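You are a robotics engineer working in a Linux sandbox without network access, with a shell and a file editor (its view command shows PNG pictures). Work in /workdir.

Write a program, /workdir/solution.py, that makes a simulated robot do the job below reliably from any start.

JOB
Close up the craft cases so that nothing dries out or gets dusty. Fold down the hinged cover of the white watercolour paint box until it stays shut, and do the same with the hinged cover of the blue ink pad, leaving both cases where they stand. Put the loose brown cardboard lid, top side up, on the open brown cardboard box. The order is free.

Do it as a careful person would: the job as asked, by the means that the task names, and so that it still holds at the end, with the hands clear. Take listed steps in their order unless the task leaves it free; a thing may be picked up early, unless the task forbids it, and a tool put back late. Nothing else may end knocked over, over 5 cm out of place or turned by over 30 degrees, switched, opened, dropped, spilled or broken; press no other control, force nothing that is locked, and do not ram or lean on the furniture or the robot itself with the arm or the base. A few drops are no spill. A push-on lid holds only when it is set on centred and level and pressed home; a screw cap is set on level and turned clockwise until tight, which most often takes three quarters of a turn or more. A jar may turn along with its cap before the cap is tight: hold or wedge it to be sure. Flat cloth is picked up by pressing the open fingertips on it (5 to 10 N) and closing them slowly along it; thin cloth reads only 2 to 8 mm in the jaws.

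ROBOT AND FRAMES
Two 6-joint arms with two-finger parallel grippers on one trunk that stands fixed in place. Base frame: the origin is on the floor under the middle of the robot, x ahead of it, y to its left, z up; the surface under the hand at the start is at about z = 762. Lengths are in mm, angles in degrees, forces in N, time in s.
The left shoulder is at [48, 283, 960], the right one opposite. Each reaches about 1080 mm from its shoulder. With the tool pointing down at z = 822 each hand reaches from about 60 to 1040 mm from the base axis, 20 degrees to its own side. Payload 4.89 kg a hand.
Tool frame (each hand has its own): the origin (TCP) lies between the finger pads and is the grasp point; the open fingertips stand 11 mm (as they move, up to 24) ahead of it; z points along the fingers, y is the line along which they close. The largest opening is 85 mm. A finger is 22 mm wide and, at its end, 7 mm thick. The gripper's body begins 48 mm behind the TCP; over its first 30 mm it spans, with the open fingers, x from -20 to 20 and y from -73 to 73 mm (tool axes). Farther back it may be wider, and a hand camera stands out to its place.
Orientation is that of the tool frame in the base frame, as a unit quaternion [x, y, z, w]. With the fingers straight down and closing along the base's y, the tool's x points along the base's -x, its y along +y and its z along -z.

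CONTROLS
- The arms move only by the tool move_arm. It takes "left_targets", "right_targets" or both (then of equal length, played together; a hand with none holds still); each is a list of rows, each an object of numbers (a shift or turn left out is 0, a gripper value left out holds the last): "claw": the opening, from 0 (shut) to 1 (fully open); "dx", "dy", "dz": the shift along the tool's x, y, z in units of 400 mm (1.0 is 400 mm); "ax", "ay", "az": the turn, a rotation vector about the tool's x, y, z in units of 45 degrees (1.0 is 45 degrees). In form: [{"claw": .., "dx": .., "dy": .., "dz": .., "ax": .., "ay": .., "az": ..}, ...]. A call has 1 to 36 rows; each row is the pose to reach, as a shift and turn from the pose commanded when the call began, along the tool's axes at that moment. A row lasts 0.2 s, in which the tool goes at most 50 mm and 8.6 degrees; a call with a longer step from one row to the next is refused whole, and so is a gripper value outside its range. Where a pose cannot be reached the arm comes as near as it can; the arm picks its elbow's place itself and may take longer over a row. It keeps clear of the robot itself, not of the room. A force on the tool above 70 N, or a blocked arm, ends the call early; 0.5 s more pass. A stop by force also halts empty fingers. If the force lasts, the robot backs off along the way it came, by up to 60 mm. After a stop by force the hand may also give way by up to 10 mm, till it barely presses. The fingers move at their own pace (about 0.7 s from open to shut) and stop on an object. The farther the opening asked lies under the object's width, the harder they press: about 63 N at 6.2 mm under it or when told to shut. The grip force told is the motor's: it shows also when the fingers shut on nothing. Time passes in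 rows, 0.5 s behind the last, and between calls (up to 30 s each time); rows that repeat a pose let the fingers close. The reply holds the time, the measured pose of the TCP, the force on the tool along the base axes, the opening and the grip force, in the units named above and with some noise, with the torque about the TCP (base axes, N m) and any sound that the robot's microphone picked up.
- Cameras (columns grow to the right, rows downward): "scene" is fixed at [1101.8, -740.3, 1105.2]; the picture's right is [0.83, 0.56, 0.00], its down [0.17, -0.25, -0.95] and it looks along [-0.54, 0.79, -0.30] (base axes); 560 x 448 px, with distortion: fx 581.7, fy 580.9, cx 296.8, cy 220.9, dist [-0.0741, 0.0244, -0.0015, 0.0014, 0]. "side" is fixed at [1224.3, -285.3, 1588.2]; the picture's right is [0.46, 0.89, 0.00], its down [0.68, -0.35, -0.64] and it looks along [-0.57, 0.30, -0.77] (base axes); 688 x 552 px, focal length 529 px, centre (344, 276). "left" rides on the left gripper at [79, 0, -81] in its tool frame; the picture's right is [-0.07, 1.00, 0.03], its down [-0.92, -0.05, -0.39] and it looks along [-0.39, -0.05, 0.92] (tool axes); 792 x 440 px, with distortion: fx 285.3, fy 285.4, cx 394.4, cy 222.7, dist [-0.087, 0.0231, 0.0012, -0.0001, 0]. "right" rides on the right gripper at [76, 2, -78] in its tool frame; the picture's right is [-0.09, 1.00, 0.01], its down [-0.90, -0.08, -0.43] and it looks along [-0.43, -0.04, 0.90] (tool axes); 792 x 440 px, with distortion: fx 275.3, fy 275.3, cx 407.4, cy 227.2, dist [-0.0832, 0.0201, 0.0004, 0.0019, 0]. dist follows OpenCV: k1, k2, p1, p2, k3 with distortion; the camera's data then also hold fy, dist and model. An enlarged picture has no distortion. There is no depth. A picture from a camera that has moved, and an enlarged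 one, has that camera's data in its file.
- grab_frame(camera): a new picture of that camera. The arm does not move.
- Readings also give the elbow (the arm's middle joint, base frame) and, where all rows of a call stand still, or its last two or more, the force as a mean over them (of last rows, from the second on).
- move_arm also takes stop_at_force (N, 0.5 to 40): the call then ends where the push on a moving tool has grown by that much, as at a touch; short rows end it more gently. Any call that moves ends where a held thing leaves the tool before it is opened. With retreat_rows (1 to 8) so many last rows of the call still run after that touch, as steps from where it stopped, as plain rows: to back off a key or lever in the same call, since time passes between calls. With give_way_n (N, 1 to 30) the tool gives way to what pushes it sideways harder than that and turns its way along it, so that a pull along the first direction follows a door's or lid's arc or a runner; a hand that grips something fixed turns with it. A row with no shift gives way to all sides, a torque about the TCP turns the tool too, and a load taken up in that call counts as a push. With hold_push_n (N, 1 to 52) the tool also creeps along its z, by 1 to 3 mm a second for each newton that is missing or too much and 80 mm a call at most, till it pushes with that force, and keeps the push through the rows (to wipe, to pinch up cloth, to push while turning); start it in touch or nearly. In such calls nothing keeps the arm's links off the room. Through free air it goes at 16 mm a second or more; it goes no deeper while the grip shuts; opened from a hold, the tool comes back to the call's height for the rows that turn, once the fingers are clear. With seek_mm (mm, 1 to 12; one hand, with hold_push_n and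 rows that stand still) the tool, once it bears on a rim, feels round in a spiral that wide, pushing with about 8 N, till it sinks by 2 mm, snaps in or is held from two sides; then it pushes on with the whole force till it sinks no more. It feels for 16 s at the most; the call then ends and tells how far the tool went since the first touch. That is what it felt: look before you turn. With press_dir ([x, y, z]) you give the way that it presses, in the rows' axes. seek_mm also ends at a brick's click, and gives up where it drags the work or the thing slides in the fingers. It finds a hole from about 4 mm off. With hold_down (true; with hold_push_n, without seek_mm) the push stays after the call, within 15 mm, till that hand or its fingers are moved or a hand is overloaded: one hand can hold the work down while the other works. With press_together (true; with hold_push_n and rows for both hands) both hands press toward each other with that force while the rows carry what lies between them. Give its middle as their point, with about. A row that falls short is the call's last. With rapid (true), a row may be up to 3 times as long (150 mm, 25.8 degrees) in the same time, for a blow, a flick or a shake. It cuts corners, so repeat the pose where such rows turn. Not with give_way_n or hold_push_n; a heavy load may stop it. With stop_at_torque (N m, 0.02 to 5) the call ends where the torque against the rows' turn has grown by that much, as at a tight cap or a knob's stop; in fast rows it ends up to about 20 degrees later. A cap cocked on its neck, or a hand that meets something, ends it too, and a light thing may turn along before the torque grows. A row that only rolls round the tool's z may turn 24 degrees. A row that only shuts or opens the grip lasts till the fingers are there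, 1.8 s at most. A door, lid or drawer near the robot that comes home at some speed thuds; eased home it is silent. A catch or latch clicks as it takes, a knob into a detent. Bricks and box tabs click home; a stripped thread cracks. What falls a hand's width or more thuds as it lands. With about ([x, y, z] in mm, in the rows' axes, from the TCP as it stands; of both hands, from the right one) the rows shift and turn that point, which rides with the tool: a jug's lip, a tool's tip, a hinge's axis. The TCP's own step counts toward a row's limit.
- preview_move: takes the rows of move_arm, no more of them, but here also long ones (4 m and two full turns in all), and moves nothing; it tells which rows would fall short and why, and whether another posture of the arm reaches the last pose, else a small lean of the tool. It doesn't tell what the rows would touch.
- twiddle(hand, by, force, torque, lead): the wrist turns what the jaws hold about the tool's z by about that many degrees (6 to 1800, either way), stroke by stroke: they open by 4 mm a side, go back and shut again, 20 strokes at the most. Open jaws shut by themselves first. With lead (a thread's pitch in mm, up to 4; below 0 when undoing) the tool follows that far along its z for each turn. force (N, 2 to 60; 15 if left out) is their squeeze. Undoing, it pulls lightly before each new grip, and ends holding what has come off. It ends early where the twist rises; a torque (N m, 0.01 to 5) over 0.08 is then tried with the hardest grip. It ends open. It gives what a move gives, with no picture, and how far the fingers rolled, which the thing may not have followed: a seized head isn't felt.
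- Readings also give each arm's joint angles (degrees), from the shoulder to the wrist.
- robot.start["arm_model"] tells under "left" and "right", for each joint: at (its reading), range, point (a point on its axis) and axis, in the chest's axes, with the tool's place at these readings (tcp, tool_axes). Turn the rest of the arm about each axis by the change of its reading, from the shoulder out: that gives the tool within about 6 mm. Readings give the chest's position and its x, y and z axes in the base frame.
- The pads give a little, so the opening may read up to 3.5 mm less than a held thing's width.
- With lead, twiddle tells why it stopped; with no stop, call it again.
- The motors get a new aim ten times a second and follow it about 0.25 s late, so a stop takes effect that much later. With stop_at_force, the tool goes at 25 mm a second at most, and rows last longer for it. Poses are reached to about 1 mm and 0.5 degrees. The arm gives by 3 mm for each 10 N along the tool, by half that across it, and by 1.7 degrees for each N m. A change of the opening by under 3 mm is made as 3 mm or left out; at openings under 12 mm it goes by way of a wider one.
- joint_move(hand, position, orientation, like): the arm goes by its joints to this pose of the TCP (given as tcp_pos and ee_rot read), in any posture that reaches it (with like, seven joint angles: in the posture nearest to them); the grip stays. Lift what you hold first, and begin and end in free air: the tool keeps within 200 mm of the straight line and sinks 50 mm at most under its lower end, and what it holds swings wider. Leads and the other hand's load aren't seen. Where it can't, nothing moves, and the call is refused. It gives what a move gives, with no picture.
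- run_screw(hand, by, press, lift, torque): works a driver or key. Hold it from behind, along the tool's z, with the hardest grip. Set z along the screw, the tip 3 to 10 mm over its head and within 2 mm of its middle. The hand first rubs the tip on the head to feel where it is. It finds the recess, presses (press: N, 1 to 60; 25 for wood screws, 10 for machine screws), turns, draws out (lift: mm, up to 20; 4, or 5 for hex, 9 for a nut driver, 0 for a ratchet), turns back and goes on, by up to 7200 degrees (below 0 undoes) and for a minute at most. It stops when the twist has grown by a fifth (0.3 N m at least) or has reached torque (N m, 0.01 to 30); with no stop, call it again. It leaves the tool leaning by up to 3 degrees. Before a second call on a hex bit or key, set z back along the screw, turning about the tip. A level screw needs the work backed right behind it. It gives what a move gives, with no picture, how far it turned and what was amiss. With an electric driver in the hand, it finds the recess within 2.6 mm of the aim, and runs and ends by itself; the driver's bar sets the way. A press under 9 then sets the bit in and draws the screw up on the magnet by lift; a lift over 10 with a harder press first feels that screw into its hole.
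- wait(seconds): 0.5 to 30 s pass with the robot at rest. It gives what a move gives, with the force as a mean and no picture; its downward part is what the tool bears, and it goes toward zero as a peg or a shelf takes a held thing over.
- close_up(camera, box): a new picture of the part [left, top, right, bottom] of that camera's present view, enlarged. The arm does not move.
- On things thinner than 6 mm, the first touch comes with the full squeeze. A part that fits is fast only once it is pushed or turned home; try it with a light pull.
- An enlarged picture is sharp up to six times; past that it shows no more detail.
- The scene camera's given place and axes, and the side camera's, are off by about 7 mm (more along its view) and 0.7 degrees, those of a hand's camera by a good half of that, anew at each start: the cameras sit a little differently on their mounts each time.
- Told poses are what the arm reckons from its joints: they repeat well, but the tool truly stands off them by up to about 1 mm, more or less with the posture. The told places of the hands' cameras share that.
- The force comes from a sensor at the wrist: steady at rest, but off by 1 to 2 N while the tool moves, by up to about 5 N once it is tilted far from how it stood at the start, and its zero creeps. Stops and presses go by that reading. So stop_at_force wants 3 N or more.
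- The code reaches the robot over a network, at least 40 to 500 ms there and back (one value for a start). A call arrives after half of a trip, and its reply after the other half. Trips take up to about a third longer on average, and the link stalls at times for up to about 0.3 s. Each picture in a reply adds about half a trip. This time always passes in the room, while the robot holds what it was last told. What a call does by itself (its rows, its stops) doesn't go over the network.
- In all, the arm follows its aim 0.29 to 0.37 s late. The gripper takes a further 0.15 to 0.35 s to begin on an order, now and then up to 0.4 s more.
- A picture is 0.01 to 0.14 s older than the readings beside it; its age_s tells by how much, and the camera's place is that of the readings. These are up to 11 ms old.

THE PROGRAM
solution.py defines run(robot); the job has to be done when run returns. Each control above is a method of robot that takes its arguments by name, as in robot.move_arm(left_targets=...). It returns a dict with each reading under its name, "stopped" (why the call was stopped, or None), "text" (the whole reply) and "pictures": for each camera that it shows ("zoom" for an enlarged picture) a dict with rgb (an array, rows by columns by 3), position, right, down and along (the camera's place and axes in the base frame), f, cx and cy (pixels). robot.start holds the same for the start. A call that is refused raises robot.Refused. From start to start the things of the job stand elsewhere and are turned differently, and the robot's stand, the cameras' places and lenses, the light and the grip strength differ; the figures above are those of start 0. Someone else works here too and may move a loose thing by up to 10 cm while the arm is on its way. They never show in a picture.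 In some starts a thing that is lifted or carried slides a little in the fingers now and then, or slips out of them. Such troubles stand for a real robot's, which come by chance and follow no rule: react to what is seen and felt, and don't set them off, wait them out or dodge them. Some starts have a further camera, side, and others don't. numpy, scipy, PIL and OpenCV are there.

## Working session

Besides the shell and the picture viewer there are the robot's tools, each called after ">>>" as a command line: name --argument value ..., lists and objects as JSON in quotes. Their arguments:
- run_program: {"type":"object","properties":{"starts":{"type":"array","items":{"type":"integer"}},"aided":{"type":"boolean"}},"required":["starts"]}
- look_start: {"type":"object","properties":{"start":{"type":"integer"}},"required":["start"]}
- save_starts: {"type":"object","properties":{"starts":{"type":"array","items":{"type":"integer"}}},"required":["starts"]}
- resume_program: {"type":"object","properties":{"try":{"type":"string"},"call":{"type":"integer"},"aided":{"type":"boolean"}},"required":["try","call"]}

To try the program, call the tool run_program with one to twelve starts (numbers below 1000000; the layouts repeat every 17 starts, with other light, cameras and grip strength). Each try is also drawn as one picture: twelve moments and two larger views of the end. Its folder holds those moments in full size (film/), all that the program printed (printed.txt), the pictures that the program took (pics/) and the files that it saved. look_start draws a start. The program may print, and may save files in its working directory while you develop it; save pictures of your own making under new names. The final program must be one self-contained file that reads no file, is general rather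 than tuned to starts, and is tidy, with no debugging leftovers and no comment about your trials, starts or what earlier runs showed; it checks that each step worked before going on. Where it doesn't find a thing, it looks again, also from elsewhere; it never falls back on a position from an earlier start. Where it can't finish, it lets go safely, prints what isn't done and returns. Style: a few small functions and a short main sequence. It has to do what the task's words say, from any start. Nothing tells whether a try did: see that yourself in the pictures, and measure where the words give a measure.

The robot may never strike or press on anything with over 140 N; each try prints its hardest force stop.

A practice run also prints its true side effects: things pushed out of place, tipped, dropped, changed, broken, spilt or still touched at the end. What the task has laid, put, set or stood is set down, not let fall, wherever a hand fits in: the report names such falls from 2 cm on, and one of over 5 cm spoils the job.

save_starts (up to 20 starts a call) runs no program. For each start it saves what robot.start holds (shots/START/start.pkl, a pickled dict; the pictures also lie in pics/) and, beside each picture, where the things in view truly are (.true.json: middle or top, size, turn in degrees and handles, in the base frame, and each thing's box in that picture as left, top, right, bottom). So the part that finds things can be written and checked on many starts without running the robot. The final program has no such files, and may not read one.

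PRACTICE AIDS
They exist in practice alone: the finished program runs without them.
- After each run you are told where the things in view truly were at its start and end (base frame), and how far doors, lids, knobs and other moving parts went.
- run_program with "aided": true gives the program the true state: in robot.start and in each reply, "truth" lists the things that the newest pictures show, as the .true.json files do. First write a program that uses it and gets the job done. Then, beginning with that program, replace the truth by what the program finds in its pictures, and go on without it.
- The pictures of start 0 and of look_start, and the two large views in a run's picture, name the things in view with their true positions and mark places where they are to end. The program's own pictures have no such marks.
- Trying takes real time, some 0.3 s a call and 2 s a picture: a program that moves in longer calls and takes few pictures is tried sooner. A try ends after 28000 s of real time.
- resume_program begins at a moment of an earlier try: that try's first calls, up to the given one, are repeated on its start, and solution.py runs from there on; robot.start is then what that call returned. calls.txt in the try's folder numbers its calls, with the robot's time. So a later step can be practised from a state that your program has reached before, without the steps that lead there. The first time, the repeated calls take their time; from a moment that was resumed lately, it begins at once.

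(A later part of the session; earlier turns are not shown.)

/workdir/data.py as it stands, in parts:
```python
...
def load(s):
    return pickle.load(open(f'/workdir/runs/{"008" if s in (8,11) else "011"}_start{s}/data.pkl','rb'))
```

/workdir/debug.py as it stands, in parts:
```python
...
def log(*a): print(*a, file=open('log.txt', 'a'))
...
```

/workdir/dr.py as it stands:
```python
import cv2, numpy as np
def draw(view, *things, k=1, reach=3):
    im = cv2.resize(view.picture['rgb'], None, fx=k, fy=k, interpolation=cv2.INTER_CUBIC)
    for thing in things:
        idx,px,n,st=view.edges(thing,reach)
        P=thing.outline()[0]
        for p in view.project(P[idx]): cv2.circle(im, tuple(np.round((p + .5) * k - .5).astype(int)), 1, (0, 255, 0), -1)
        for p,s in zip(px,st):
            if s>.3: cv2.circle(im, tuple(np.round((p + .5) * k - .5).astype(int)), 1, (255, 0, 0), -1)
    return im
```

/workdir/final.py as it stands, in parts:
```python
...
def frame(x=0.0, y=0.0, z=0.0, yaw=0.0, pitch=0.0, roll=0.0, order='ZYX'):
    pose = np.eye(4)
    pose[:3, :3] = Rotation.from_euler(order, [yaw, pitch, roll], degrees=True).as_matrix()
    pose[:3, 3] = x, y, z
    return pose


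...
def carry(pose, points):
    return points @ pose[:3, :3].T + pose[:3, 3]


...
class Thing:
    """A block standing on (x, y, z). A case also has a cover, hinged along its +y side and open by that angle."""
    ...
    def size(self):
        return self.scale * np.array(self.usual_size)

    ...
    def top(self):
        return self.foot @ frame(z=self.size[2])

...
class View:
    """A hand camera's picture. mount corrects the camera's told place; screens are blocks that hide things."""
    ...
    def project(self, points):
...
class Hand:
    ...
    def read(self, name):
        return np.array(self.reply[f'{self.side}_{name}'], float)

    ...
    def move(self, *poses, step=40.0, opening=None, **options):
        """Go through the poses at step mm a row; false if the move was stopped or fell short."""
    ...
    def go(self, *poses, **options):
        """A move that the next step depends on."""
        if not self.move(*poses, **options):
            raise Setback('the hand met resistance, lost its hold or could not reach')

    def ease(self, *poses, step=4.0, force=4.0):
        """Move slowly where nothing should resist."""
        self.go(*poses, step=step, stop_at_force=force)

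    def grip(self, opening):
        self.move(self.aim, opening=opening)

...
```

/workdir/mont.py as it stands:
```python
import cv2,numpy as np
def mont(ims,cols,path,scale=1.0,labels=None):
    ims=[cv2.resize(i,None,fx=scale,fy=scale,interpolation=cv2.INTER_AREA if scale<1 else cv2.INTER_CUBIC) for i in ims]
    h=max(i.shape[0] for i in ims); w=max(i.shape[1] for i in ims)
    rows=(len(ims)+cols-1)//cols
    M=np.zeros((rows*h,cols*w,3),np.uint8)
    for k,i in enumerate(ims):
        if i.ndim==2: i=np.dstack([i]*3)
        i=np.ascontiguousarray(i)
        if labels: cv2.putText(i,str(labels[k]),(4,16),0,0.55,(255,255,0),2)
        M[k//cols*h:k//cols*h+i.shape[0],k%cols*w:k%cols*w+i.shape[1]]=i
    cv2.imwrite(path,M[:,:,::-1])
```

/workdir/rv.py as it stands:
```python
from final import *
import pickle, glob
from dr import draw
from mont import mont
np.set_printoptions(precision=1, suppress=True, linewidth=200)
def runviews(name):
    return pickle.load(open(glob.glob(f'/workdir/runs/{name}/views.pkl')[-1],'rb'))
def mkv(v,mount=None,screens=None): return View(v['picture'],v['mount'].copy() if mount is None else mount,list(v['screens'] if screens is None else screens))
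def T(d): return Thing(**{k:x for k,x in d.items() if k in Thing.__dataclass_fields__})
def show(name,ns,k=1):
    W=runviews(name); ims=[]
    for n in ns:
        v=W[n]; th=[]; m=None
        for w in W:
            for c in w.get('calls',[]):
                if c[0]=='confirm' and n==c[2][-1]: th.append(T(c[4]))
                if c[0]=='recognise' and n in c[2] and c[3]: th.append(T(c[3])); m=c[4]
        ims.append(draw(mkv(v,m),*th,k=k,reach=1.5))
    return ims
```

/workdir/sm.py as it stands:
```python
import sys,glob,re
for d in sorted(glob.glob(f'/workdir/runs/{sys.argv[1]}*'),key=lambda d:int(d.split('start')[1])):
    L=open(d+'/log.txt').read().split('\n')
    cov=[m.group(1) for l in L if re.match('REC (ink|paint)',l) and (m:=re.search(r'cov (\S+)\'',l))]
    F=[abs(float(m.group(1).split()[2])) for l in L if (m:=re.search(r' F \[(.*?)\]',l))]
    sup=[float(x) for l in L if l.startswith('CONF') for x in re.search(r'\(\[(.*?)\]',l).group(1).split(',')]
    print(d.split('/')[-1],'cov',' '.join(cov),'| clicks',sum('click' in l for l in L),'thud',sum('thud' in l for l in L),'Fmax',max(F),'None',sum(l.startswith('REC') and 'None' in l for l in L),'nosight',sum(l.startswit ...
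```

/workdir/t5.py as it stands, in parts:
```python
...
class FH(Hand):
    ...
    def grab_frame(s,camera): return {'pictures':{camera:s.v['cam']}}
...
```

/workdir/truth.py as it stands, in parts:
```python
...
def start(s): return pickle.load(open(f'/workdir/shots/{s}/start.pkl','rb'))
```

```bash
cd /workdir && python sm.py 035; grep -n "" runs/035_start3400/log.txt | sed -n '80,400p' | awk '!(/ o [0-9]+\.[0-9]+ [0-9]/ && !/ o 85.0/)' | cut -c1-210
```

```text
035_start1714 cov 101.6 3.2 -0.3 100.8 4.4 0.4 | clicks 2 thud 0 Fmax 15.2 None 0 nosight 0 lidREC 2 reach 0 minsup [0.53, 0.57]
035_start3400 cov 101.7 5.1 0.1 101.6 3.9 0.3 | clicks 2 thud 0 Fmax 44.2 None 0 nosight 0 lidREC 9 reach 12 minsup [0.67, 0.71]
80:REC paint box [24, 25, 26] ('int box (809.8,-114.7,760.3) yaw -94.9 pr 0.0,0.0 sc 1.023 cov 0.3', [0.82, 0.9, 0.88]) [-0.6 -0.3 -5.1  0.1 -0.  -0.1] 3.4
81:SIGHT cardboard lid [0, 1, 2, 3, 4] [(809, 426, -85)]
82:SIGHT cardboard box [0, 1, 2, 3, 4] [(821, 54, -10), (798, 368, -90)]
83:   mv r 256.2 [761.7 -53.7 930.5 109.9  14.8  -8.3] err [-0.3  0.   0.2] F [-0.8 -0.1 -0.2] o None 85.3 0.0   
84:   mv r 258.1 [761.3 -53.2 952.  110.2   0.2   0. ] err [0.4 0.2 0. ] F [-0.4 -0.2 -0.2] o None 85.3 0.0   
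85:   mv r 262.4 [ 450.  -525.2 1019.7   -0.1    0.     0. ] err [ 0.  -0.3 -0.3] F [ 0.1 -0.1  0.4] o 85.0 85.3 0.1   
86:   mv l 267.1 [781.1 366.8 981.1 -87.5  14.9   8.1] err [-0.1 -1.3 -0.2] F [-0.2 -0.7 -0.6] o 85.0 85.3 0.1   
87:SIGHT cardboard lid [27] [(811, 428, -85)]
88:   mv l 273.0 [808.5 428.2 890.1   0.6 -18.2   0.1] err [-0.7 -1.3  0.1] F [ 0.  -1.4  0.5] o 85.0 85.3 0.0   
89:   mv l 277.8 [797.3 486.7 862.   88.4  14.8  -8.1] err [-0.8  0.2 -0.4] F [ 1.2 -1.6 -0.1] o 85.0 85.3 0.0   
90:REC cardboard lid [27, 28, 29] ('ard lid (810.4,427.5,762.5) yaw -82.8 pr 0.0,0.3 sc 0.997 cov 0.0', [0.85, 0.85, 0.87]) [ 0.6 -0.3  1.3 -0.  -0.1 -0.1] 3.6
91:   mv l 285.3 [ 819.9  119.  1004.8   62.2   14.7   -8.3] err [-0.8 -0.7 -0.5] F [ 1.2 -0.8 -0.7] o 85.0 85.3 0.0   
92:SIGHT cardboard box [30] [(819, 56, -10)]
93:   mv l 290.3 [817.9  58.  914.2 -25.5 -18.   -0.2] err [ 0.3  0.5 -0. ] F [ 0.6 -1.7  0.2] o 85.0 85.3 0.0   
94:   mv l 294.8 [ 783.7    6.2  886.1 -113.5   14.5    8.3] err [ 0.5  0.4 -0.3] F [ 0.7 -1.5  0.1] o 85.0 85.3 0.0   
95:REC cardboard box [30, 31, 32] ('ard box (819.5,57.6,762.5) yaw -8.3 pr 0.0,0.0 sc 0.997 cov 0.0', [0.85, 0.74, 0.86]) [ 0.6 -0.3  1.3 -0.  -0.1 -0.1] 2.1
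96:   mv l 301.7 [810.4 426.9 848.8 -82.9  -0.    0.2] err [0.6 0.3 0.4] F [ 0.9 -0.3 -0.3] o 85.0 85.3 0.2   
97:CONF 33 ard lid (810.4,427.6,762.4) yaw -82.9 pr 0.0,0.3 sc 0.996 cov 0.0 ([0.85], [60]) d [-0.1 -0.  -0.1 -0.1 -0.   0. ]
98:   mv l 306.9 [810.2 427.9 800.6 -82.9  -0.    0.2] err [-0.3  0.   0.3] F [ 1.   0.1 -0.4] o None 85.3 0.2   
99:CONF 34 ard lid (810.3,427.4,762.0) yaw -82.9 pr 0.0,0.3 sc 0.997 cov 0.0 ([0.86, 0.83], [60, 60]) d [ 0.2 -0.1 -0.3  0.   0.  -0. ]
100:   mv l 309.9 [809.9 428.  781.1 -82.9  -0.    0.2] err [-0.7 -0.3  1.1] F [ 0.4 -0.7  0.3] o None 85.3 0.1   
101:CONF 35 ard lid (810.3,427.3,761.9) yaw -82.9 pr 0.0,0.3 sc 0.998 cov 0.0 ([0.85, 0.83, 0.81], [60, 60, 26]) d [ 0.1 -0.1 -0.1 -0.  -0.   0. ]
116:   mv l 339.5 [809.9 427.9 829.1 -82.9  -0.    0.3] err [-0.1  0.   0. ] F [ 0.2  0.3 -0.4] o None 77.9 0.8   
117:   mv l 343.9 [864.9  50.1 827.8  -8.1  -0.3   0.1] err [ 0.3 -0.9 -0.8] F [ 0.2 -1.1 -0.9] o None 77.9 0.7   
118:CONF 36 ard lid (865.6,50.5,809.9) yaw -8.2 pr -0.7,-0.0 sc 1.000 cov 0.0 ([0.71], [68]) d [-0.   0.   0.2 -0.  -0.2 -0.1]
119:CONF 36 ard box (818.9,57.5,760.0) yaw -8.5 pr 0.0,0.0 sc 1.000 cov 0.0 ([0.92], [38]) d [-0.5 -0.2 -2.5 -0.2  0.   0. ]
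120:   mv l 347.9 [813.3  64.9 831.9  -8.2  -5.1  -7.1] err [ 0.1  0.4 -0.4] F [ 1.4 -1.1  0. ] o None 77.9 0.8   
121:   mv l 349.8 [813.1  64.7 820.5  -8.2  -5.   -7.1] err [-0.1  0.2 -0.8] F [ 0.8 -0.3  0.4] o None 77.9 0.1   
122:   mv l 353.5 [820.   54.4 812.1  -8.5   0.1  -0.1] err [-0.1 -0.4  0.1] F [ 0.3 -0.7  0.2] o None 77.9 0.1   
123:   mv l 355.8 [820.5  54.9 803.9  -8.5   0.3   0.3] err [ 0.4  0.1 -0.6] F [ 0.9 -1.   0.8] o None 77.9 0.2   
124:   mv l 357.2 [820.5  54.9 803.9  -8.5   0.3   0.3] err [ 0.3  0.1 -0.4] F [ 0.5 -0.9  0.9] o 85.0 84.7 0.0   
125:   mv l 359.3 [820.6  54.6 854.1  -8.5   0.3   0.3] err [ 0.1  0.  -0.1] F [ 0.6 -0.3 -0.4] o None 84.7 0.1   
126:   mv l 361.0 [820.5  54.4 951.9  -8.5   0.1  -0.2] err [ 0.  -0.2 -0.1] F [ 0.2  0.  -0.8] o None 84.7 0.1   
127:   mv l 364.5 [819.5 121.1 996.8  62.5  14.8  -8.2] err [-0.2 -0.4  0.2] F [ 0.7 -1.1 -0.4] o 85.0 84.7 0.0   
128:SIGHT cardboard lid [37] [(820, 53, -10)]
129:   mv l 369.5 [819.4  55.3 905.  -25.9 -18.    0.1] err [-0.1  0.5 -0.7] F [ 0.9 -1.5  1.5] o 85.0 84.7 0.0   
130:   mv l 374.1 [ 785.4    4.2  878.2 -113.9   14.7    8.2] err [-0.4  0.3  0. ] F [ 1.  -0.9  0.4] o 85.0 84.7 0.1   
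131:REC cardboard lid [37, 38, 39] ('ard lid (820.3,55.2,795.3) yaw -8.9 pr -7.3,-0.1 sc 0.997 cov 0.0', [0.89, 0.89, 0.89]) [ 0.9  0.8  0.5 -0.  -0.2  0.2] 3.7
132:   mv l 382.8 [809.6  57.1 880.3  -8.9  -7.5   0.1] err [ 0.1  0.1 -0.3] F [ 0.6 -0.7 -0.1] o 85.0 84.7 0.1   
133:CONF 40 ard lid (819.8,55.0,795.4) yaw -8.9 pr -7.3,-0.1 sc 0.998 cov 0.0 ([0.88], [60]) d [-0.5 -0.3  0.1 -0.1  0.  -0. ]
134:   mv l 387.1 [815.1  55.7 833.   -9.   -7.5   0.1] err [ 0.1 -0.1 -0.1] F [ 0.8 -0.4  1.1] o None 84.7 0.0   
135:CONF 41 ard lid (820.1,54.9,794.7) yaw -8.9 pr -7.3,-0.1 sc 1.002 cov 0.0 ([0.89, 0.9], [60, 60]) d [ 0.3 -0.  -0.6  0.  -0.   0. ]
136:   mv l 390.1 [817.8  55.4 812.9  -9.   -7.5   0.1] err [-0.   0.1  0.3] F [ 0.8 -0.8  0.4] o None 84.7 0.1   
137:CONF 42 ard lid (820.1,54.9,794.7) yaw -8.9 pr -7.3,-0.1 sc 1.003 cov 0.0 ([0.88, 0.89, 0.89], [60, 60, 25]) d [-0.  0. -0. -0.  0. -0.]
150:   mv l 414.7 [817.9  55.1 832.7  -9.   -7.1  -0. ] err [-0.1 -0.1  0.2] F [ 0.5 -0.4  0.3] o None 77.9 0.1   
151:   mv l 416.3 [865.5  50.6 828.3  -8.3  -0.1   0. ] err [ 0.  -0.3  0.1] F [ 0.5 -0.8  0.3] o None 77.9 0.0   
152:CONF 43 ard lid (865.5,50.9,810.2) yaw -8.3 pr -0.9,0.3 sc 1.008 cov 0.0 ([0.74], [67]) d [ 0.  -0.   0.1  0.  -0.2  0.1]
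153:CONF 43 ard box (821.2,55.3,757.6) yaw -8.5 pr 0.0,0.0 sc 1.008 cov 0.0 ([0.87], [38]) d [ 2.  -2.  -4.8 -0.2  0.   0. ]
154:   mv l 420.3 [815.5  62.7 830.9  -8.5  -5.   -7.8] err [-0.6 -0.   0.4] F [ 1.1 -1.1  0.3] o None 77.9 0.3   
155:   mv l 422.2 [815.7  62.4 820.   -8.5  -4.8  -7.8] err [-0.3 -0.3  0.4] F [ 0.8 -0.2  1.3] o None 78.5 1.0   
156:   mv l 425.9 [822.6  53.  810.   -8.4   0.5  -0.4] err [-0.6  0.2 -0.1] F [ 1.  -0.5  1.1] o None 77.9 0.0   
157:   mv l 428.2 [823.5  53.3 802.3  -8.4   0.5  -0.4] err [ 0.3  0.6 -0.2] F [ 0.3 -0.4  0.3] o None 77.9 0.0   
158:   mv l 429.8 [823.5  53.3 802.3  -8.4   0.5  -0.4] err [ 0.2  0.5 -0.1] F [ 0.5 -0.6  0.2] o 85.0 85.3 0.1   
159:   mv l 432.0 [823.7  53.3 852.3  -8.4   0.5  -0.4] err [-0.2  0.1 -0.1] F [ 0.6 -1.   0.2] o None 85.3 0.1   
160:   mv l 433.6 [823.8  53.5 952.   -8.4  -0.1  -0.2] err [-0.2  0.3  0. ] F [0.1 0.  0.2] o None 85.3 0.1   
161:   mv l 437.1 [821.3 119.6 996.4  62.2  15.   -8.4] err [-0.  -1.  -0.1] F [ 0.9 -1.2  0.2] o 85.0 85.3 0.0   
162:SIGHT cardboard lid [44] [(859, 46, -10)]
163:   mv l 442.1 [858.1  47.5 905.2 -25.3 -17.6  -0.2] err [-0.1 -0.2 -0.3] F [ 0.2 -1.6  0.8] o 85.0 85.3 0.0   
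164:   mv l 446.6 [ 824.5   -3.2  877.6 -112.9   14.8    8.2] err [-0.3 -0.4 -0.3] F [ 1.1 -0.4  0.5] o 85.0 85.3 0.0   
165:REC cardboard lid [44, 45, 46] ('ard lid (853.6,48.9,793.1) yaw -8.6 pr 10.3,-0.0 sc 0.998 cov 0.0', [0.9, 0.89, 0.86]) [ 1.4  0.5  1.3  0.1 -0.3  0.1] 3.5
166:   mv l 455.0 [857.2  36.5 876.8 -31.8   5.7   0.4] err [ -9.7 -11.8  -2.7] F [-0.4 -0.6  0.3] o 85.0 85.3 0.1   REACH
167:   mv l 456.3 [857.2  36.5 876.9 -31.8   5.7   0.4] err [-0.   0.   0.1] F [ 0.1 -0.8  0.3] o 85.0 85.3 0.0   
168:   mv l 457.8 [856.3  36.1 886.6 -31.8   5.6   0.4] err [ -1.5  -0.7 -40.3] F [-0.1 -0.2  0. ] o None 85.3 0.0   REACH
169:   mv l 459.3 [860.9  34.2 951.6 -31.8  -4.1   0.6] err [-0.7  0.3 -0.4] F [ 0.7 -0.6  0.1] o None 85.3 0.1   
170:   mv l 463.0 [ 809.4   -5.1  996.8 -113.5   14.8    8.1] err [-0.4 -0.5  0.1] F [ 1.  -0.8  0.5] o 85.0 85.3 0.1   
171:SIGHT cardboard lid [47] [(856, 48, -10), (816, -88, -95)]
172:   mv l 467.8 [855.   50.3 905.7 -25.1 -18.2   0.2] err [0.3 0.3 0.2] F [ 0.6 -1.8  0. ] o 85.0 85.3 0.2   
173:   mv l 472.5 [869.4 107.3 877.6  62.7  15.   -8.5] err [-0.1 -0.2  0.1] F [ 1.4 -1.   0.9] o 85.0 85.3 0.1   
174:REC cardboard lid [47, 48, 49] ('ard lid (852.8,49.0,794.5) yaw -8.8 pr 10.4,-0.1 sc 1.001 cov 0.0', [0.88, 0.9, 0.88]) [ 0.6 -0.4  3.4 -0.  -0.1  0. ] 3.7
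175:   mv l 480.2 [867.4  61.  878.6   7.1   7.9  -1.9] err [-2.8 13.8 -1. ] F [ 1.2 -0.2  0.6] o 85.0 85.3 0.0   REACH
176:   mv l 481.4 [867.5  61.  878.8   7.1   7.8  -1.9] err [ 0.1 -0.   0.2] F [ 0.7 -0.3  0.4] o 85.0 85.3 0.0   
177:   mv l 482.9 [867.   62.4 887.8   7.1   7.7  -2.1] err [ -1.5   1.1 -40.9] F [ 0.1 -0.7  0.2] o None 85.3 0.0   REACH
178:   mv l 484.5 [873.3  62.9 953.8   7.2  -3.7  -2.1] err [-0.7 -0.6  1.8] F [ 0.3 -1.1  1. ] o None 85.3 0.0   
179:   mv l 487.6 [867.1 127.  996.7  64.2  14.7  -8.1] err [-0.1  0.   0.4] F [ 0.4 -1.3  0.2] o 85.0 85.3 0.2   
180:SIGHT cardboard lid [50] [(856, 47, -10)]
181:   mv l 492.6 [855.4  48.2 905.4 -24.9 -17.9   0.2] err [ 0.5 -0.2 -0.2] F [ 1.3 -1.5  0.6] o 85.0 85.3 0.0   
182:   mv l 497.2 [ 821.9   -2.3  877.7 -112.7   14.9    8.4] err [-0.4  0.1 -0.3] F [ 0.9 -1.3  0.2] o 85.0 85.3 0.0   
183:REC cardboard lid [50, 51, 52] ('ard lid (853.7,48.8,792.6) yaw -8.7 pr 10.5,-0.1 sc 0.998 cov 0.0', [0.9, 0.88, 0.89]) [ 0.4  0.1  0.7 -0.  -0.1 -0. ] 3.7
184:   mv l 505.6 [857.4  36.4 876.8 -31.7   5.7   0.3] err [ -9.9 -11.8  -2.2] F [ 0.9 -1.4  0.4] o 85.0 85.3 0.0   REACH
185:   mv l 506.9 [857.3  36.4 876.8 -31.8   5.7   0.3] err [-0.1 -0.1 -0. ] F [ 0.8 -1.   0.7] o 85.0 85.3 0.0   
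186:   mv l 508.4 [856.4  36.2 886.2 -31.8   5.4   0.2] err [ -1.7  -0.6 -40.7] F [ 1.1 -1.1  0.1] o None 85.3 0.1   REACH
187:   mv l 510.0 [861.2  33.7 952.5 -31.8  -3.8   0.6] err [-0.2 -0.   0.5] F [ 1.  -1.1  0.7] o None 85.3 0.1   
188:   mv l 513.7 [ 810.    -5.4  996.5 -113.5   15.1    8.1] err [-0.4 -0.  -0.2] F [ 0.6 -1.7  0.2] o 85.0 85.3 0.1   
189:SIGHT cardboard lid [53] [(856, 46, -10)]
190:   mv l 518.5 [854.5  48.2 905.3 -25.2 -18.1   0.2] err [-0.4  0.   0. ] F [ 1.7 -1.4  1.4] o 85.0 85.3 0.1   
191:   mv l 523.3 [869.7 104.7 877.1  62.8  14.8  -8.3] err [-0.4 -0.3 -0.5] F [ 0.9 -1.7  0.5] o 85.0 85.3 0.1   
192:REC cardboard lid [53, 54, 55] ('ard lid (853.1,48.9,793.5) yaw -8.7 pr 10.3,0.1 sc 0.998 cov 0.0', [0.89, 0.89, 0.87]) [ 0.5 -0.1  1.8 -0.  -0.  -0. ] 3.7
193:   mv l 531.0 [867.2  60.3 878.    7.6   7.7  -1.6] err [-3.1 13.5 -0.7] F [ 0.5 -0.2  0. ] o 85.0 85.3 0.0   REACH
194:   mv l 532.2 [867.1  60.5 877.6   7.6   7.8  -1.6] err [-0.   0.2 -0.4] F [ 0.6 -0.4  0.1] o 85.0 85.3 0.0   
195:   mv l 533.7 [866.9  61.3 887.2   7.6   7.3  -1.5] err [ -1.4   0.7 -40.8] F [ 1.5 -0.4 -0.4] o None 85.3 0.1   REACH
196:   mv l 535.2 [874.1  63.3 951.5   7.6  -3.3  -2.2] err [ 0.5  0.7 -0.5] F [ 1.5 -0.6  0.1] o None 85.3 0.0   
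197:   mv l 538.3 [867.3 126.8 996.7  64.1  14.9  -8.2] err [ 0.4 -0.4  0.5] F [ 1.  -1.  -0.1] o 85.0 85.3 0.1   
198:SIGHT cardboard lid [56] [(856, 48, -10)]
199:   mv l 543.3 [854.3  50.4 905.4 -24.8 -17.9  -0.4] err [-0.4  0.2  0.1] F [ 1.1 -1.6  1.4] o 85.0 85.3 0.0   
200:   mv l 547.9 [ 820.9   -1.3  878.4 -112.8   14.6    8.2] err [-0.  -0.1  0.6] F [ 0.8 -0.5  0.7] o 85.0 85.3 0.0   
201:REC cardboard lid [56, 57, 58] ('ard lid (853.6,48.9,793.0) yaw -8.8 pr 10.4,-0.1 sc 0.999 cov 0.0', [0.89, 0.89, 0.88]) [ 0.8  0.3  1.5 -0.1 -0.1  0.1] 3.6
202:   mv l 556.2 [857.3  36.3 877.3 -31.9   5.9   0.5] err [ -9.7 -12.   -2.1] F [ 0.  -0.2  0.4] o 85.0 85.3 0.1   REACH
203:   mv l 557.5 [857.2  36.3 877.3 -31.9   5.9   0.5] err [-0.1 -0.1 -0. ] F [-0.1 -0.4  0.3] o 85.0 85.3 0.0   
204:   mv l 559.0 [856.4  36.2 887.3 -32.1   5.5   0.1] err [ -1.7  -0.5 -40.1] F [ 0.3 -0.2 -0.3] o None 85.3 0.1   REACH
205:   mv l 560.7 [861.4  33.3 952.5 -31.7  -3.9   0.5] err [0.  0.1 0.5] F [ 0.9 -1.2  0.3] o None 85.3 0.0   
206:   mv l 564.4 [ 809.7   -5.6  996.4 -113.3   14.9    8.4] err [-0.2 -0.2 -0.3] F [ 0.1 -0.2  0.9] o 85.0 85.3 0.0   
207:SIGHT cardboard lid [59] [(856, 46, -10)]
208:   mv l 569.2 [854.9  48.3 905.2 -25.2 -17.8   0.1] err [-0.1  0.4 -0.2] F [ 0.3 -2.2  1.1] o 85.0 85.3 0.2   
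209:   mv l 573.9 [869.2 105.  877.4  62.9  14.8  -8.3] err [-0.3  0.1 -0.1] F [ 0.3 -1.1  1.1] o 85.0 85.3 0.1   
210:REC cardboard lid [59, 60, 61] ('ard lid (853.0,49.0,794.3) yaw -8.7 pr 10.3,-0.1 sc 1.000 cov 0.0', [0.88, 0.89, 0.89]) [ 0.7 -0.5  3.1 -0.  -0.1 -0. ] 3.6
211:   mv l 581.5 [867.2  60.5 878.    6.8   7.9  -1.8] err [-2.8 13.4 -1.5] F [ 0.6 -0.3  0.9] o 85.0 85.3 0.1   REACH
212:   mv l 582.8 [867.2  60.6 878.3   6.9   7.9  -1.8] err [-0.   0.1  0.3] F [ 0.9 -0.6  0.8] o 85.0 85.3 0.0   
213:   mv l 584.3 [866.9  61.3 887.4   6.9   7.3  -1.9] err [ -1.5   0.5 -40.8] F [ 1.4 -0.7 -0.2] o None 85.3 0.0   REACH
214:   mv l 586.0 [874.   62.8 952.3   6.9  -3.2  -2. ] err [ 0.2 -0.2  0.3] F [ 1.1 -0.8  0.4] o None 85.3 0.0   
215:   mv l 589.1 [867.  126.6 996.4  63.9  15.   -8.4] err [ 0.  -0.1  0.1] F [ 0.5 -0.9  0. ] o 85.0 85.3 0.0   
216:SIGHT cardboard lid [62] [(856, 46, -10)]
217:   mv l 594.1 [855.   49.  905.7 -25.2 -18.1   0.2] err [0.  0.8 0.2] F [ 1.1 -1.3  1.5] o 85.0 85.3 0.0   
218:   mv l 598.7 [ 821.2   -2.9  878.4 -113.2   15.1    8.2] err [-0.3  0.   0.5] F [ 0.6 -0.5  0.8] o 85.0 85.3 0.1   
219:REC cardboard lid [62, 63, 64] ('ard lid (853.6,48.9,793.3) yaw -8.8 pr 10.4,-0.0 sc 0.998 cov 0.0', [0.9, 0.85, 0.88]) [ 0.4 -0.   1.5 -0.  -0.1  0. ] 3.7
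220:   mv l 605.1 [ 809.3  -11.6  926.  -113.1   15.1    8.2] err [-0.2 -0.4  0.2] F [ 0.7 -0.8  0.9] o None 85.3 0.1   
221:   mv l 607.0 [ 809.7  -11.3  952.6 -113.1    0.1   -0.2] err [-0.6 -0.1  0.6] F [ 1.5 -1.6  1.1] o None 85.3 0.1   
222:   mv l 611.6 [ 449.3  524.5 1019.2    0.     0.    -0.1] err [-0.7 -0.6 -0.8] F [ 0.6 -0.6  0.1] o 85.0 85.3 0.1   
```

```bash
cd /workdir && cat > t30.py <<'E'
from rv import *
W=runviews('035_start3400')
ims=[W[n]['picture']['rgb'] for n in (36,38,39,43)]+show('035_start3400',[36,43])
mont(ims,2,'v/a.png',1)
E
OMP_NUM_THREADS=1 python t30.py; sed -n '115,130p' runs/035_start3400/calls.txt | cut -c1-200; ls runs/035_start3400 runs/035_start3400/pics | head -40; cat droptest.py
```

```text
115 320.2 s move_arm
116 322.1 s move_arm
117 324.0 s move_arm
118 325.9 s move_arm
119 327.8 s move_arm
120 329.7 s move_arm
121 331.6 s move_arm
122 333.6 s move_arm
123 335.5 s move_arm
124 337.4 s move_arm
125 339.5 s move_arm
126 343.9 s move_arm
127 344.3 s grab_frame
128 347.9 s move_arm
129 349.8 s move_arm
130 353.5 s move_arm
runs/035_start3400:
calls.txt
film
film.png
log.txt
pics
printed.txt
solution.py
views.pkl

runs/035_start3400/pics:
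000_left.json
000_left.png
000_right.json
000_right.png
000_scene.json
000_scene.png
000_side.json
000_side.png
005_right.json
005_right.png
008_right.json
008_right.png
011_left.json
011_left.png
013_left.json
013_left.png
016_left.json
016_left.png
020_right.json
020_right.png
023_right.json
023_right.png
026_right.json
026_right.png
029_right.json
029_right.png
045_right.json
045_right.png
048_right.json

# ---- drop test
import os
_rng = np.random.default_rng()
shut_case = lambda *a: None
_go = Hand.go; _state = {'n': 0}
def _g(s, *p, **k):
    if k.get('step') == 25 and not _state['n']:
        _state['n'] = 1
        way = s.aim[:2, 3] - p[0][:2, 3]; way /= norm(way)
        d = _rng.uniform(*DROP_RANGE)
        _go(s, frame(*(way * d)) @ p[0], **k); s.grip(85); log('DROP', d, [t for t in s.reply.get('truth', []) if 'gift' in t['name']])
        s.reply['stopped'] = 'left the tool'; raise Setback('test drop')
    return _go(s, *p, **k)
Hand.go = _g
```

View /workdir/v/a.png

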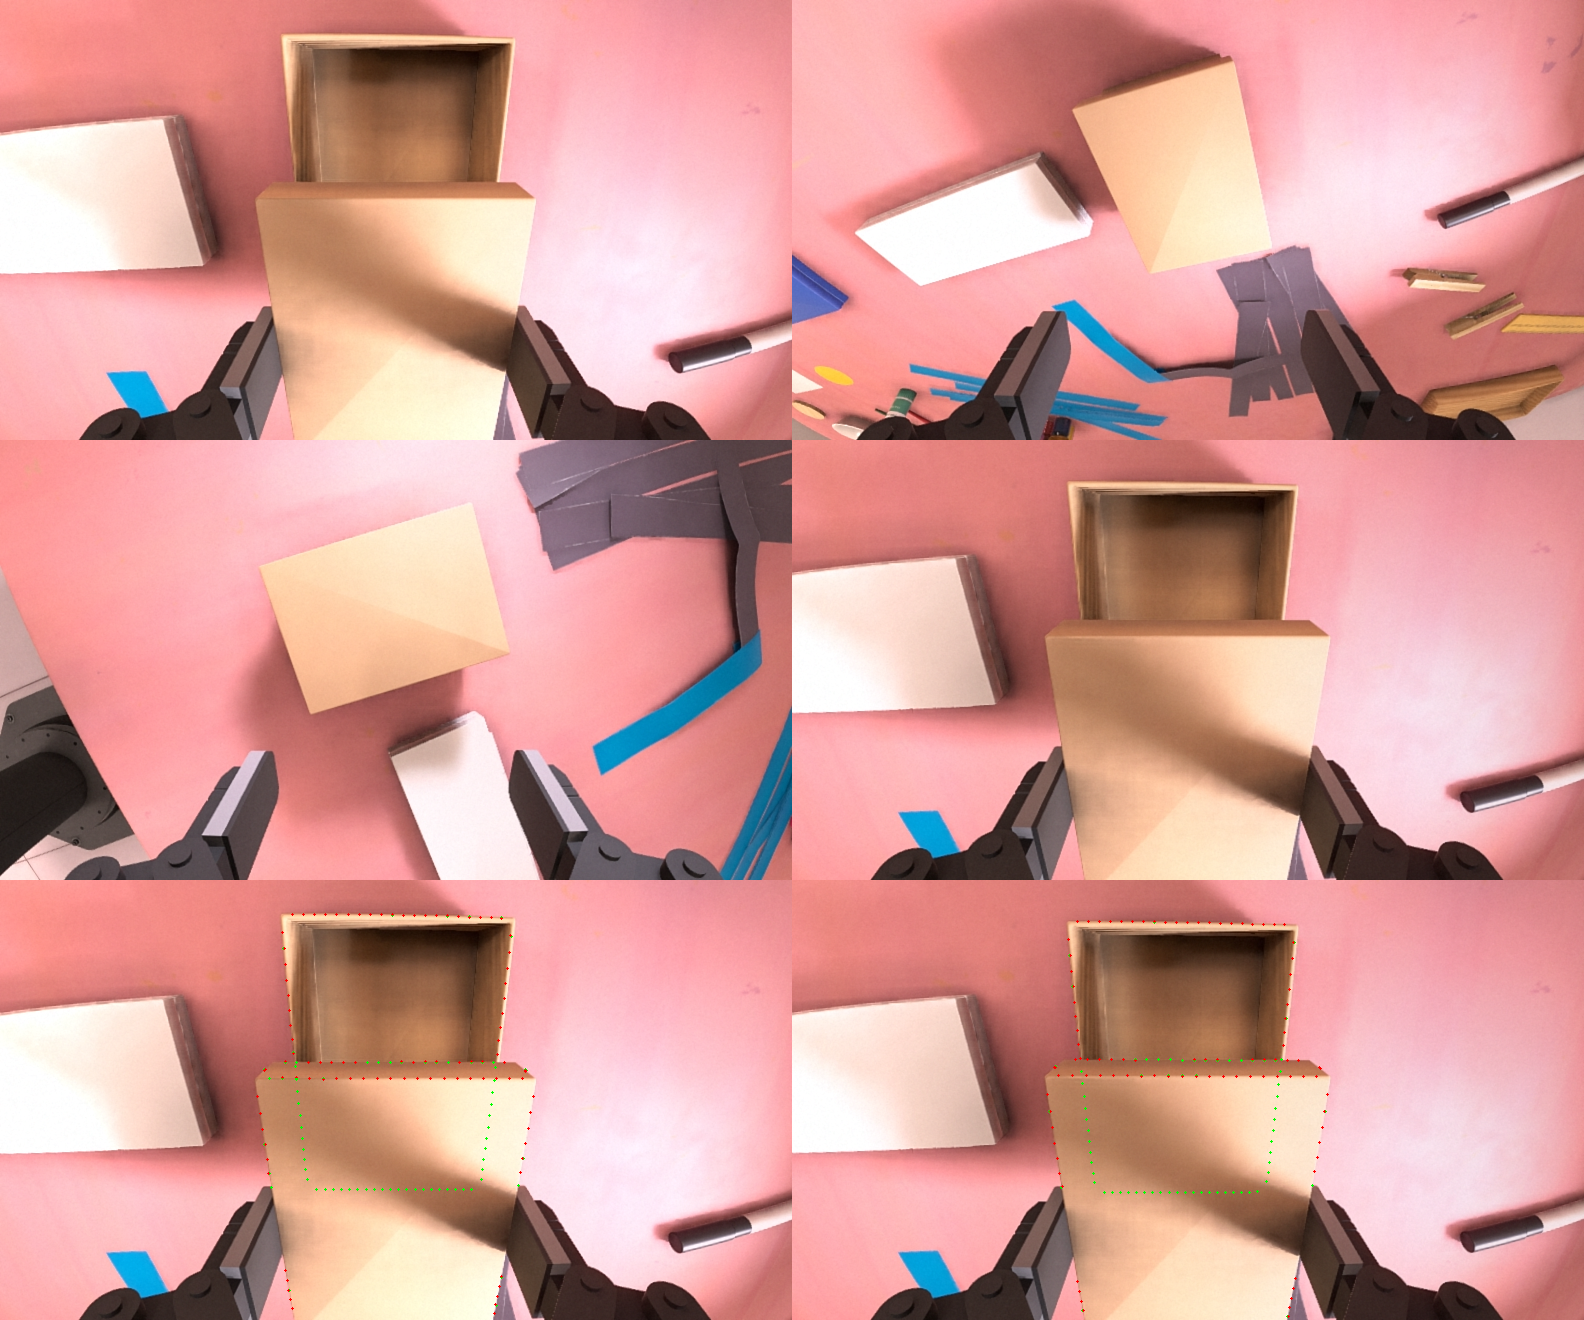

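```bash
cd /workdir && cat > mkseat.py <<'E'
from rv import *
import sys
name=sys.argv[1]; k=int(sys.argv[2])
W=runviews(name)
n=[i for i,w in enumerate(W) for c in w.get('calls',[]) if c[0]=='confirm' and c[1]['hollow']][k]
cs=[c for c in W[n]['calls'] if c[0]=='confirm']
f=lambda d:{k:(float(v) if isinstance(v,np.floating) else v) for k,v in d.items()}
h=f"\nHELD=Thing(**{f(cs[0][4])})\nBX=Thing(**{f(cs[1][4])})\nEYE={ {s:[carry(inv(w['pose']),np.array(w['picture']['position'])).tolist() for w in W if w['side']==s][0] for s in ('left','right')} }\n"
open('solution.py','w').write(open('final.py').read()+open('debug.py').read()+h+open(sys.argv[3]).read())
E
cat > seattest.py <<'E'
def _init(s, robot, side):
    s.robot, s.side, s.reply = robot, side, robot.start
    s.aim = s.pose; s.mount = np.zeros(6); s.eye = np.array(EYE[side]); s.shoulder = np.array([48, 420 if side == 'left' else -420, 960.])
Hand.__init__ = _init
def run(robot):
    robot.start.update(robot.wait(seconds=0.5))
    hand, other = Hand(robot, 'left'), Hand(robot, 'right')
    lid, box = HELD, BX; in_hand = inv(hand.pose) @ lid.foot
    other.move(box.top @ frame(y=-170, z=150, yaw=90) , box.top @ frame(y=-135, z=70, yaw=90, pitch=-42))
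    def see(tag):
        r = robot.grab_frame(camera='right'); v = View(r['pictures']['right'], np.zeros(6), [])
        u, w = v.project(box.top[:3, 3])
        z = robot.close_up(camera='right', box=[int(u - 110), int(w - 60), int(u + 110), int(w + 60)])
        cv2.imwrite(f'z_{tag}.png', z['pictures']['zoom']['rgb'][..., ::-1])
        log(tag, [t for t in r['truth'] if 'gift' in t['name']])
    corner = frame(-lid.size[0] / 2 + 3, lid.size[1] / 2 - 3)
    def held(tilt, out, height):
        return box.top @ corner @ frame(-out, out, height, 0, -5.5 * tilt, -7.5 * tilt) @ inv(corner) @ inv(in_hand)
    see(0)
    hand.go(held(1, 4, 5), step=8); see(1)
    hand.ease(held(1, 4, -6), step=3, force=3); see(2)
    hand.ease(held(1, -3, -6), held(1, -2, -6), step=2); see(3)
    hand.ease(held(0, -2, -6), step=2); see(4)
    hand.move(held(0, -2, 2.5 - lid.size[2]), step=1.5, stop_at_force=3); see(5)
    hand.grip(85); see(6)
E
python mkseat.py 035_start3400 0 seattest.py; python - <<'E'
import pickle
S=pickle.load(open('/workdir/shots/0/start.pkl','rb')); print(S['arm_model']['left']['point'][0], S['chest position'])
E
```

```text
[60.0, 420.0, 0.0] [0.1, -0.0, 959.9]
```

>>> resume_program --try "035_start3400" --call 126 --aided true

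```text
start 3400: the program ran to its end; ended at 373 s after 22 calls; force stops 0; side effects: the hand isn't clear of box lid; picture: runs/036_start3400/film.png
truly, at the start (base frame, mm): gift box lid middle [810.0, 427.0, 770.0], turned -83.0 degrees; gift box middle [818.0, 57.0, 782.0], turned -8.0 degrees; ink pad lid middle [832.0, -368.0, 805.0], turned to 100.2 degrees (shut 0.0, open 180.0); paint box lid middle [850.0, -119.0, 803.0], turned to 100.5 degrees (shut 0.0, open 180.0); ink pad middle [786.0, -364.0, 769.0], turned -95.0 degrees; paper circle middle [926.0, -526.0, 763.0], its own corners [[908.0, -506.0, 763.0], [905.0, -544.0, 763.0], [943.0, -547.0, 763.0], [946.0, -509.0, 763.0]], 100% lying open; glue cap middle [997.0, -452.0, 836.0], turned -95.0 degrees; paint box middle [806.0, -115.0, 768.0], turned -95.0 degrees; glue stick middle [997.0, -452.0, 805.0], turned -95.0 degrees
truly, at the end (base frame, mm): gift box lid middle [819.0, 55.0, 804.0], turned -9.0 degrees; gift box middle [826.0, 54.0, 782.0], turned -9.0 degrees; ink pad lid middle [787.0, -364.0, 776.0], turned to -0.0 degrees (shut 0.0, open 180.0); paint box lid middle [809.0, -115.0, 776.0], turned to -0.0 degrees (shut 0.0, open 180.0); paint box middle [811.0, -115.0, 768.0], turned -95.0 degrees; pen cap middle [959.0, 229.0, 768.0], turned -176.0 degrees; folded paper strip middle [1029.0, -116.0, 766.0], its own corners [[920.0, -134.0, 763.0], [1074.0, -126.0, 765.0], [1108.0, -95.0, 766.0], [921.0, -106.0, 763.0]], 94% lying open; paper strip middle [1084.0, 21.0, 763.0], its own corners [[1232.0, -3.0, 764.0], [944.0, 70.0, 765.0], [937.0, 44.0, 764.0], [1224.0, -28.0, 764.0]], 100% lying open; peg's sprung half middle [1037.0, 210.0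, 774.0], turned to -0.0 degrees (shut 0.0, open 14.0); clothes peg middle [1041.0, 216.0, 767.0], turned -123.0 degrees; paper strip middle [1088.0, 30.0, 763.0], its own corners [[1237.0, 28.0, 765.0], [941.0, 55.0, 763.0], [939.0, 29.0, 764.0], [1235.0, 7.0, 765.0]], 100% lying open; paper strip middle [1093.0, 84.0, 763.0], its own corners [[1242.0, 81.0, 764.0], [946.0, 110.0, 764.0], [944.0, 84.0, 764.0], [1240.0, 58.0, 763.0]], 100% lying open; paper strip middle [1088.0, 95.0, 763.0], its own corners [[1234.0, 113.0, 764.0], [939.0, 99.0, 764.0], [941.0, 73.0, 765.0], [1238.0, 86.0, 763.0]], 100% lying open; paper strip middle [1091.0, 58.0, 763.0], its own corners [[1240.0, 57.0, 764.0], [944.0, 83.0, 764.0], [942.0, 58.0, 763.0], [1237.0, 31.0, 763.0]], 100% lying open; felt pen middle [955.0, 283.0, 769.0], turned -176.0 degrees; paper strip middle [1089.0, 112.0, 763.0], its own corners [[1232.0, 149.0, 764.0], [943.0, 102.0, 763.0], [947.0, 76.0, 763.0], [1236.0, 123.0, 763.0]], 100% lying open
truly, parts that move: ink pad lid turns from 0 (shut) to 180 (open) degrees: 100.2 at the start, -0 to 102.2 on the way, -0 at the end; paint box lid turns from 0 (shut) to 180 (open) degrees: 100.5 at the start, -0 to 102.7 on the way, -0 at the end; glue stick knob turns from 0 (shut) to 360 (open) degrees: -0 at the start, -0 to -0 on the way, -0 at the end; peg's sprung half turns from 0 (shut) to 14 (open) degrees: -0 at the start, -0 to -0 on the way, -0 at the end; lamp switch turns from -12 (shut) to 12 (open) degrees: 12 at the start, 12 to 12 on the way, 12 at the end; peg's sprung half turns from 0 (shut) to 14 (open) degrees: -0 at the start, -0 to -0 on the way, -0 at the end; peg's sprung half turns from 0 (shut) to 14 (open) degrees: -0 at the start,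 -0 to -0 on the way, -0 at the end
```

```bash
cd /workdir && cut -c1-420 runs/036_start3400/log.txt; cat > zz.py <<'E'
import sys,glob,cv2
from mont import mont
mont([cv2.imread(f)[...,::-1] for f in sorted(glob.glob(f'runs/{sys.argv[1]}*/z_*.png'))],2,'v/a.png',1)
E
python zz.py 036
```

```text
   mv r 350.6 [799.3 -75.4 872.4  81.5 -42.1  -0.1] err [ 2.1 -0.2  1.3] F [1.5 0.7 1.3] o None 85.3 0.1   
0 [{'name': 'gift box lid', 'centre': [865.0, 51.0, 818.0], 'size': [108.0, 78.0, 16.0], 'yaw': -8.0, 'tilt': 0, 'foot_top_z': [810.0, 827.0]}, {'name': 'gift box', 'centre': [818.0, 57.0, 782.0], 'size': [100.0, 70.0, 40.0], 'yaw': -8.0, 'tilt': 0, 'foot_top_z': [762.0, 802.0]}]
   mv l 354.5 [813.4  64.9 832.6  -8.3  -5.   -7.2] err [ 0.5 -0.1  0. ] F [ 1.1 -0.8  0.4] o None 77.9 0.3   
1 [{'name': 'gift box lid', 'centre': [814.0, 63.0, 823.0], 'size': [108.0, 78.0, 16.0], 'yaw': -8.0, 'tilt': 9, 'foot_top_z': [805.0, 840.0]}, {'name': 'gift box', 'centre': [818.0, 57.0, 782.0], 'size': [100.0, 70.0, 40.0], 'yaw': -8.0, 'tilt': 0, 'foot_top_z': [762.0, 802.0]}]
   mv l 357.8 [813.5  65.  821.4  -8.4  -4.9  -7.2] err [ 0.6  0.1 -0.2] F [ 0.3 -1.2 -0.4] o None 77.9 0.2   
2 [{'name': 'gift box lid', 'centre': [814.0, 63.0, 812.0], 'size': [108.0, 78.0, 16.0], 'yaw': -8.0, 'tilt': 9, 'foot_top_z': [794.0, 829.0]}, {'name': 'gift box', 'centre': [818.0, 57.0, 782.0], 'size': [100.0, 70.0, 40.0], 'yaw': -8.0, 'tilt': 0, 'foot_top_z': [762.0, 802.0]}]
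   mv l 361.4 [818.6  57.8 821.7  -8.4  -4.9  -7.2] err [ 0.7 -0.3  0.1] F [ 0.3 -0.4 -0.4] o None 77.9 1.0   
3 [{'name': 'gift box lid', 'centre': [819.0, 57.0, 811.0], 'size': [108.0, 78.0, 16.0], 'yaw': -7.0, 'tilt': 13, 'foot_top_z': [788.0, 834.0]}, {'name': 'gift box', 'centre': [825.0, 52.0, 782.0], 'size': [100.0, 70.0, 40.0], 'yaw': -10.0, 'tilt': 0, 'foot_top_z': [762.0, 802.0]}]
   mv l 365.2 [820.1  54.9 812.3  -8.6   0.2   0.1] err [ 0.2 -0.3  0. ] F [ 0.9 -0.3 -0.1] o None 77.9 0.0   
4 [{'name': 'gift box lid', 'centre': [819.0, 55.0, 804.0], 'size': [108.0, 78.0, 16.0], 'yaw': -9.0, 'tilt': 7, 'foot_top_z': [789.0, 819.0]}, {'name': 'gift box', 'centre': [826.0, 54.0, 782.0], 'size': [100.0, 70.0, 40.0], 'yaw': -9.0, 'tilt': 0, 'foot_top_z': [762.0, 802.0]}]
   mv l 368.9 [820.3  55.1 804.7  -8.6   0.2   0.1] err [ 0.4 -0.  -0.1] F [ 0.6  0.1 -0.2] o None 77.9 0.2   
5 [{'name': 'gift box lid', 'centre': [819.0, 55.0, 804.0], 'size': [108.0, 78.0, 16.0], 'yaw': -9.0, 'tilt': 7, 'foot_top_z': [789.0, 819.0]}, {'name': 'gift box', 'centre': [826.0, 54.0, 782.0], 'size': [100.0, 70.0, 40.0], 'yaw': -9.0, 'tilt': 0, 'foot_top_z': [762.0, 802.0]}]
   mv l 371.7 [820.3  55.1 804.8  -8.6   0.2   0.1] err [ 0.3 -0.   0. ] F [0.6 0.2 0.2] o 85.0 84.7 0.0   
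6 [{'name': 'gift box lid', 'centre': [819.0, 55.0, 804.0], 'size': [108.0, 78.0, 16.0], 'yaw': -9.0, 'tilt': 7, 'foot_top_z': [789.0, 819.0]}, {'name': 'gift box', 'centre': [826.0, 54.0, 782.0], 'size': [100.0, 70.0, 40.0], 'yaw': -9.0, 'tilt': 0, 'foot_top_z': [762.0, 802.0]}]
```

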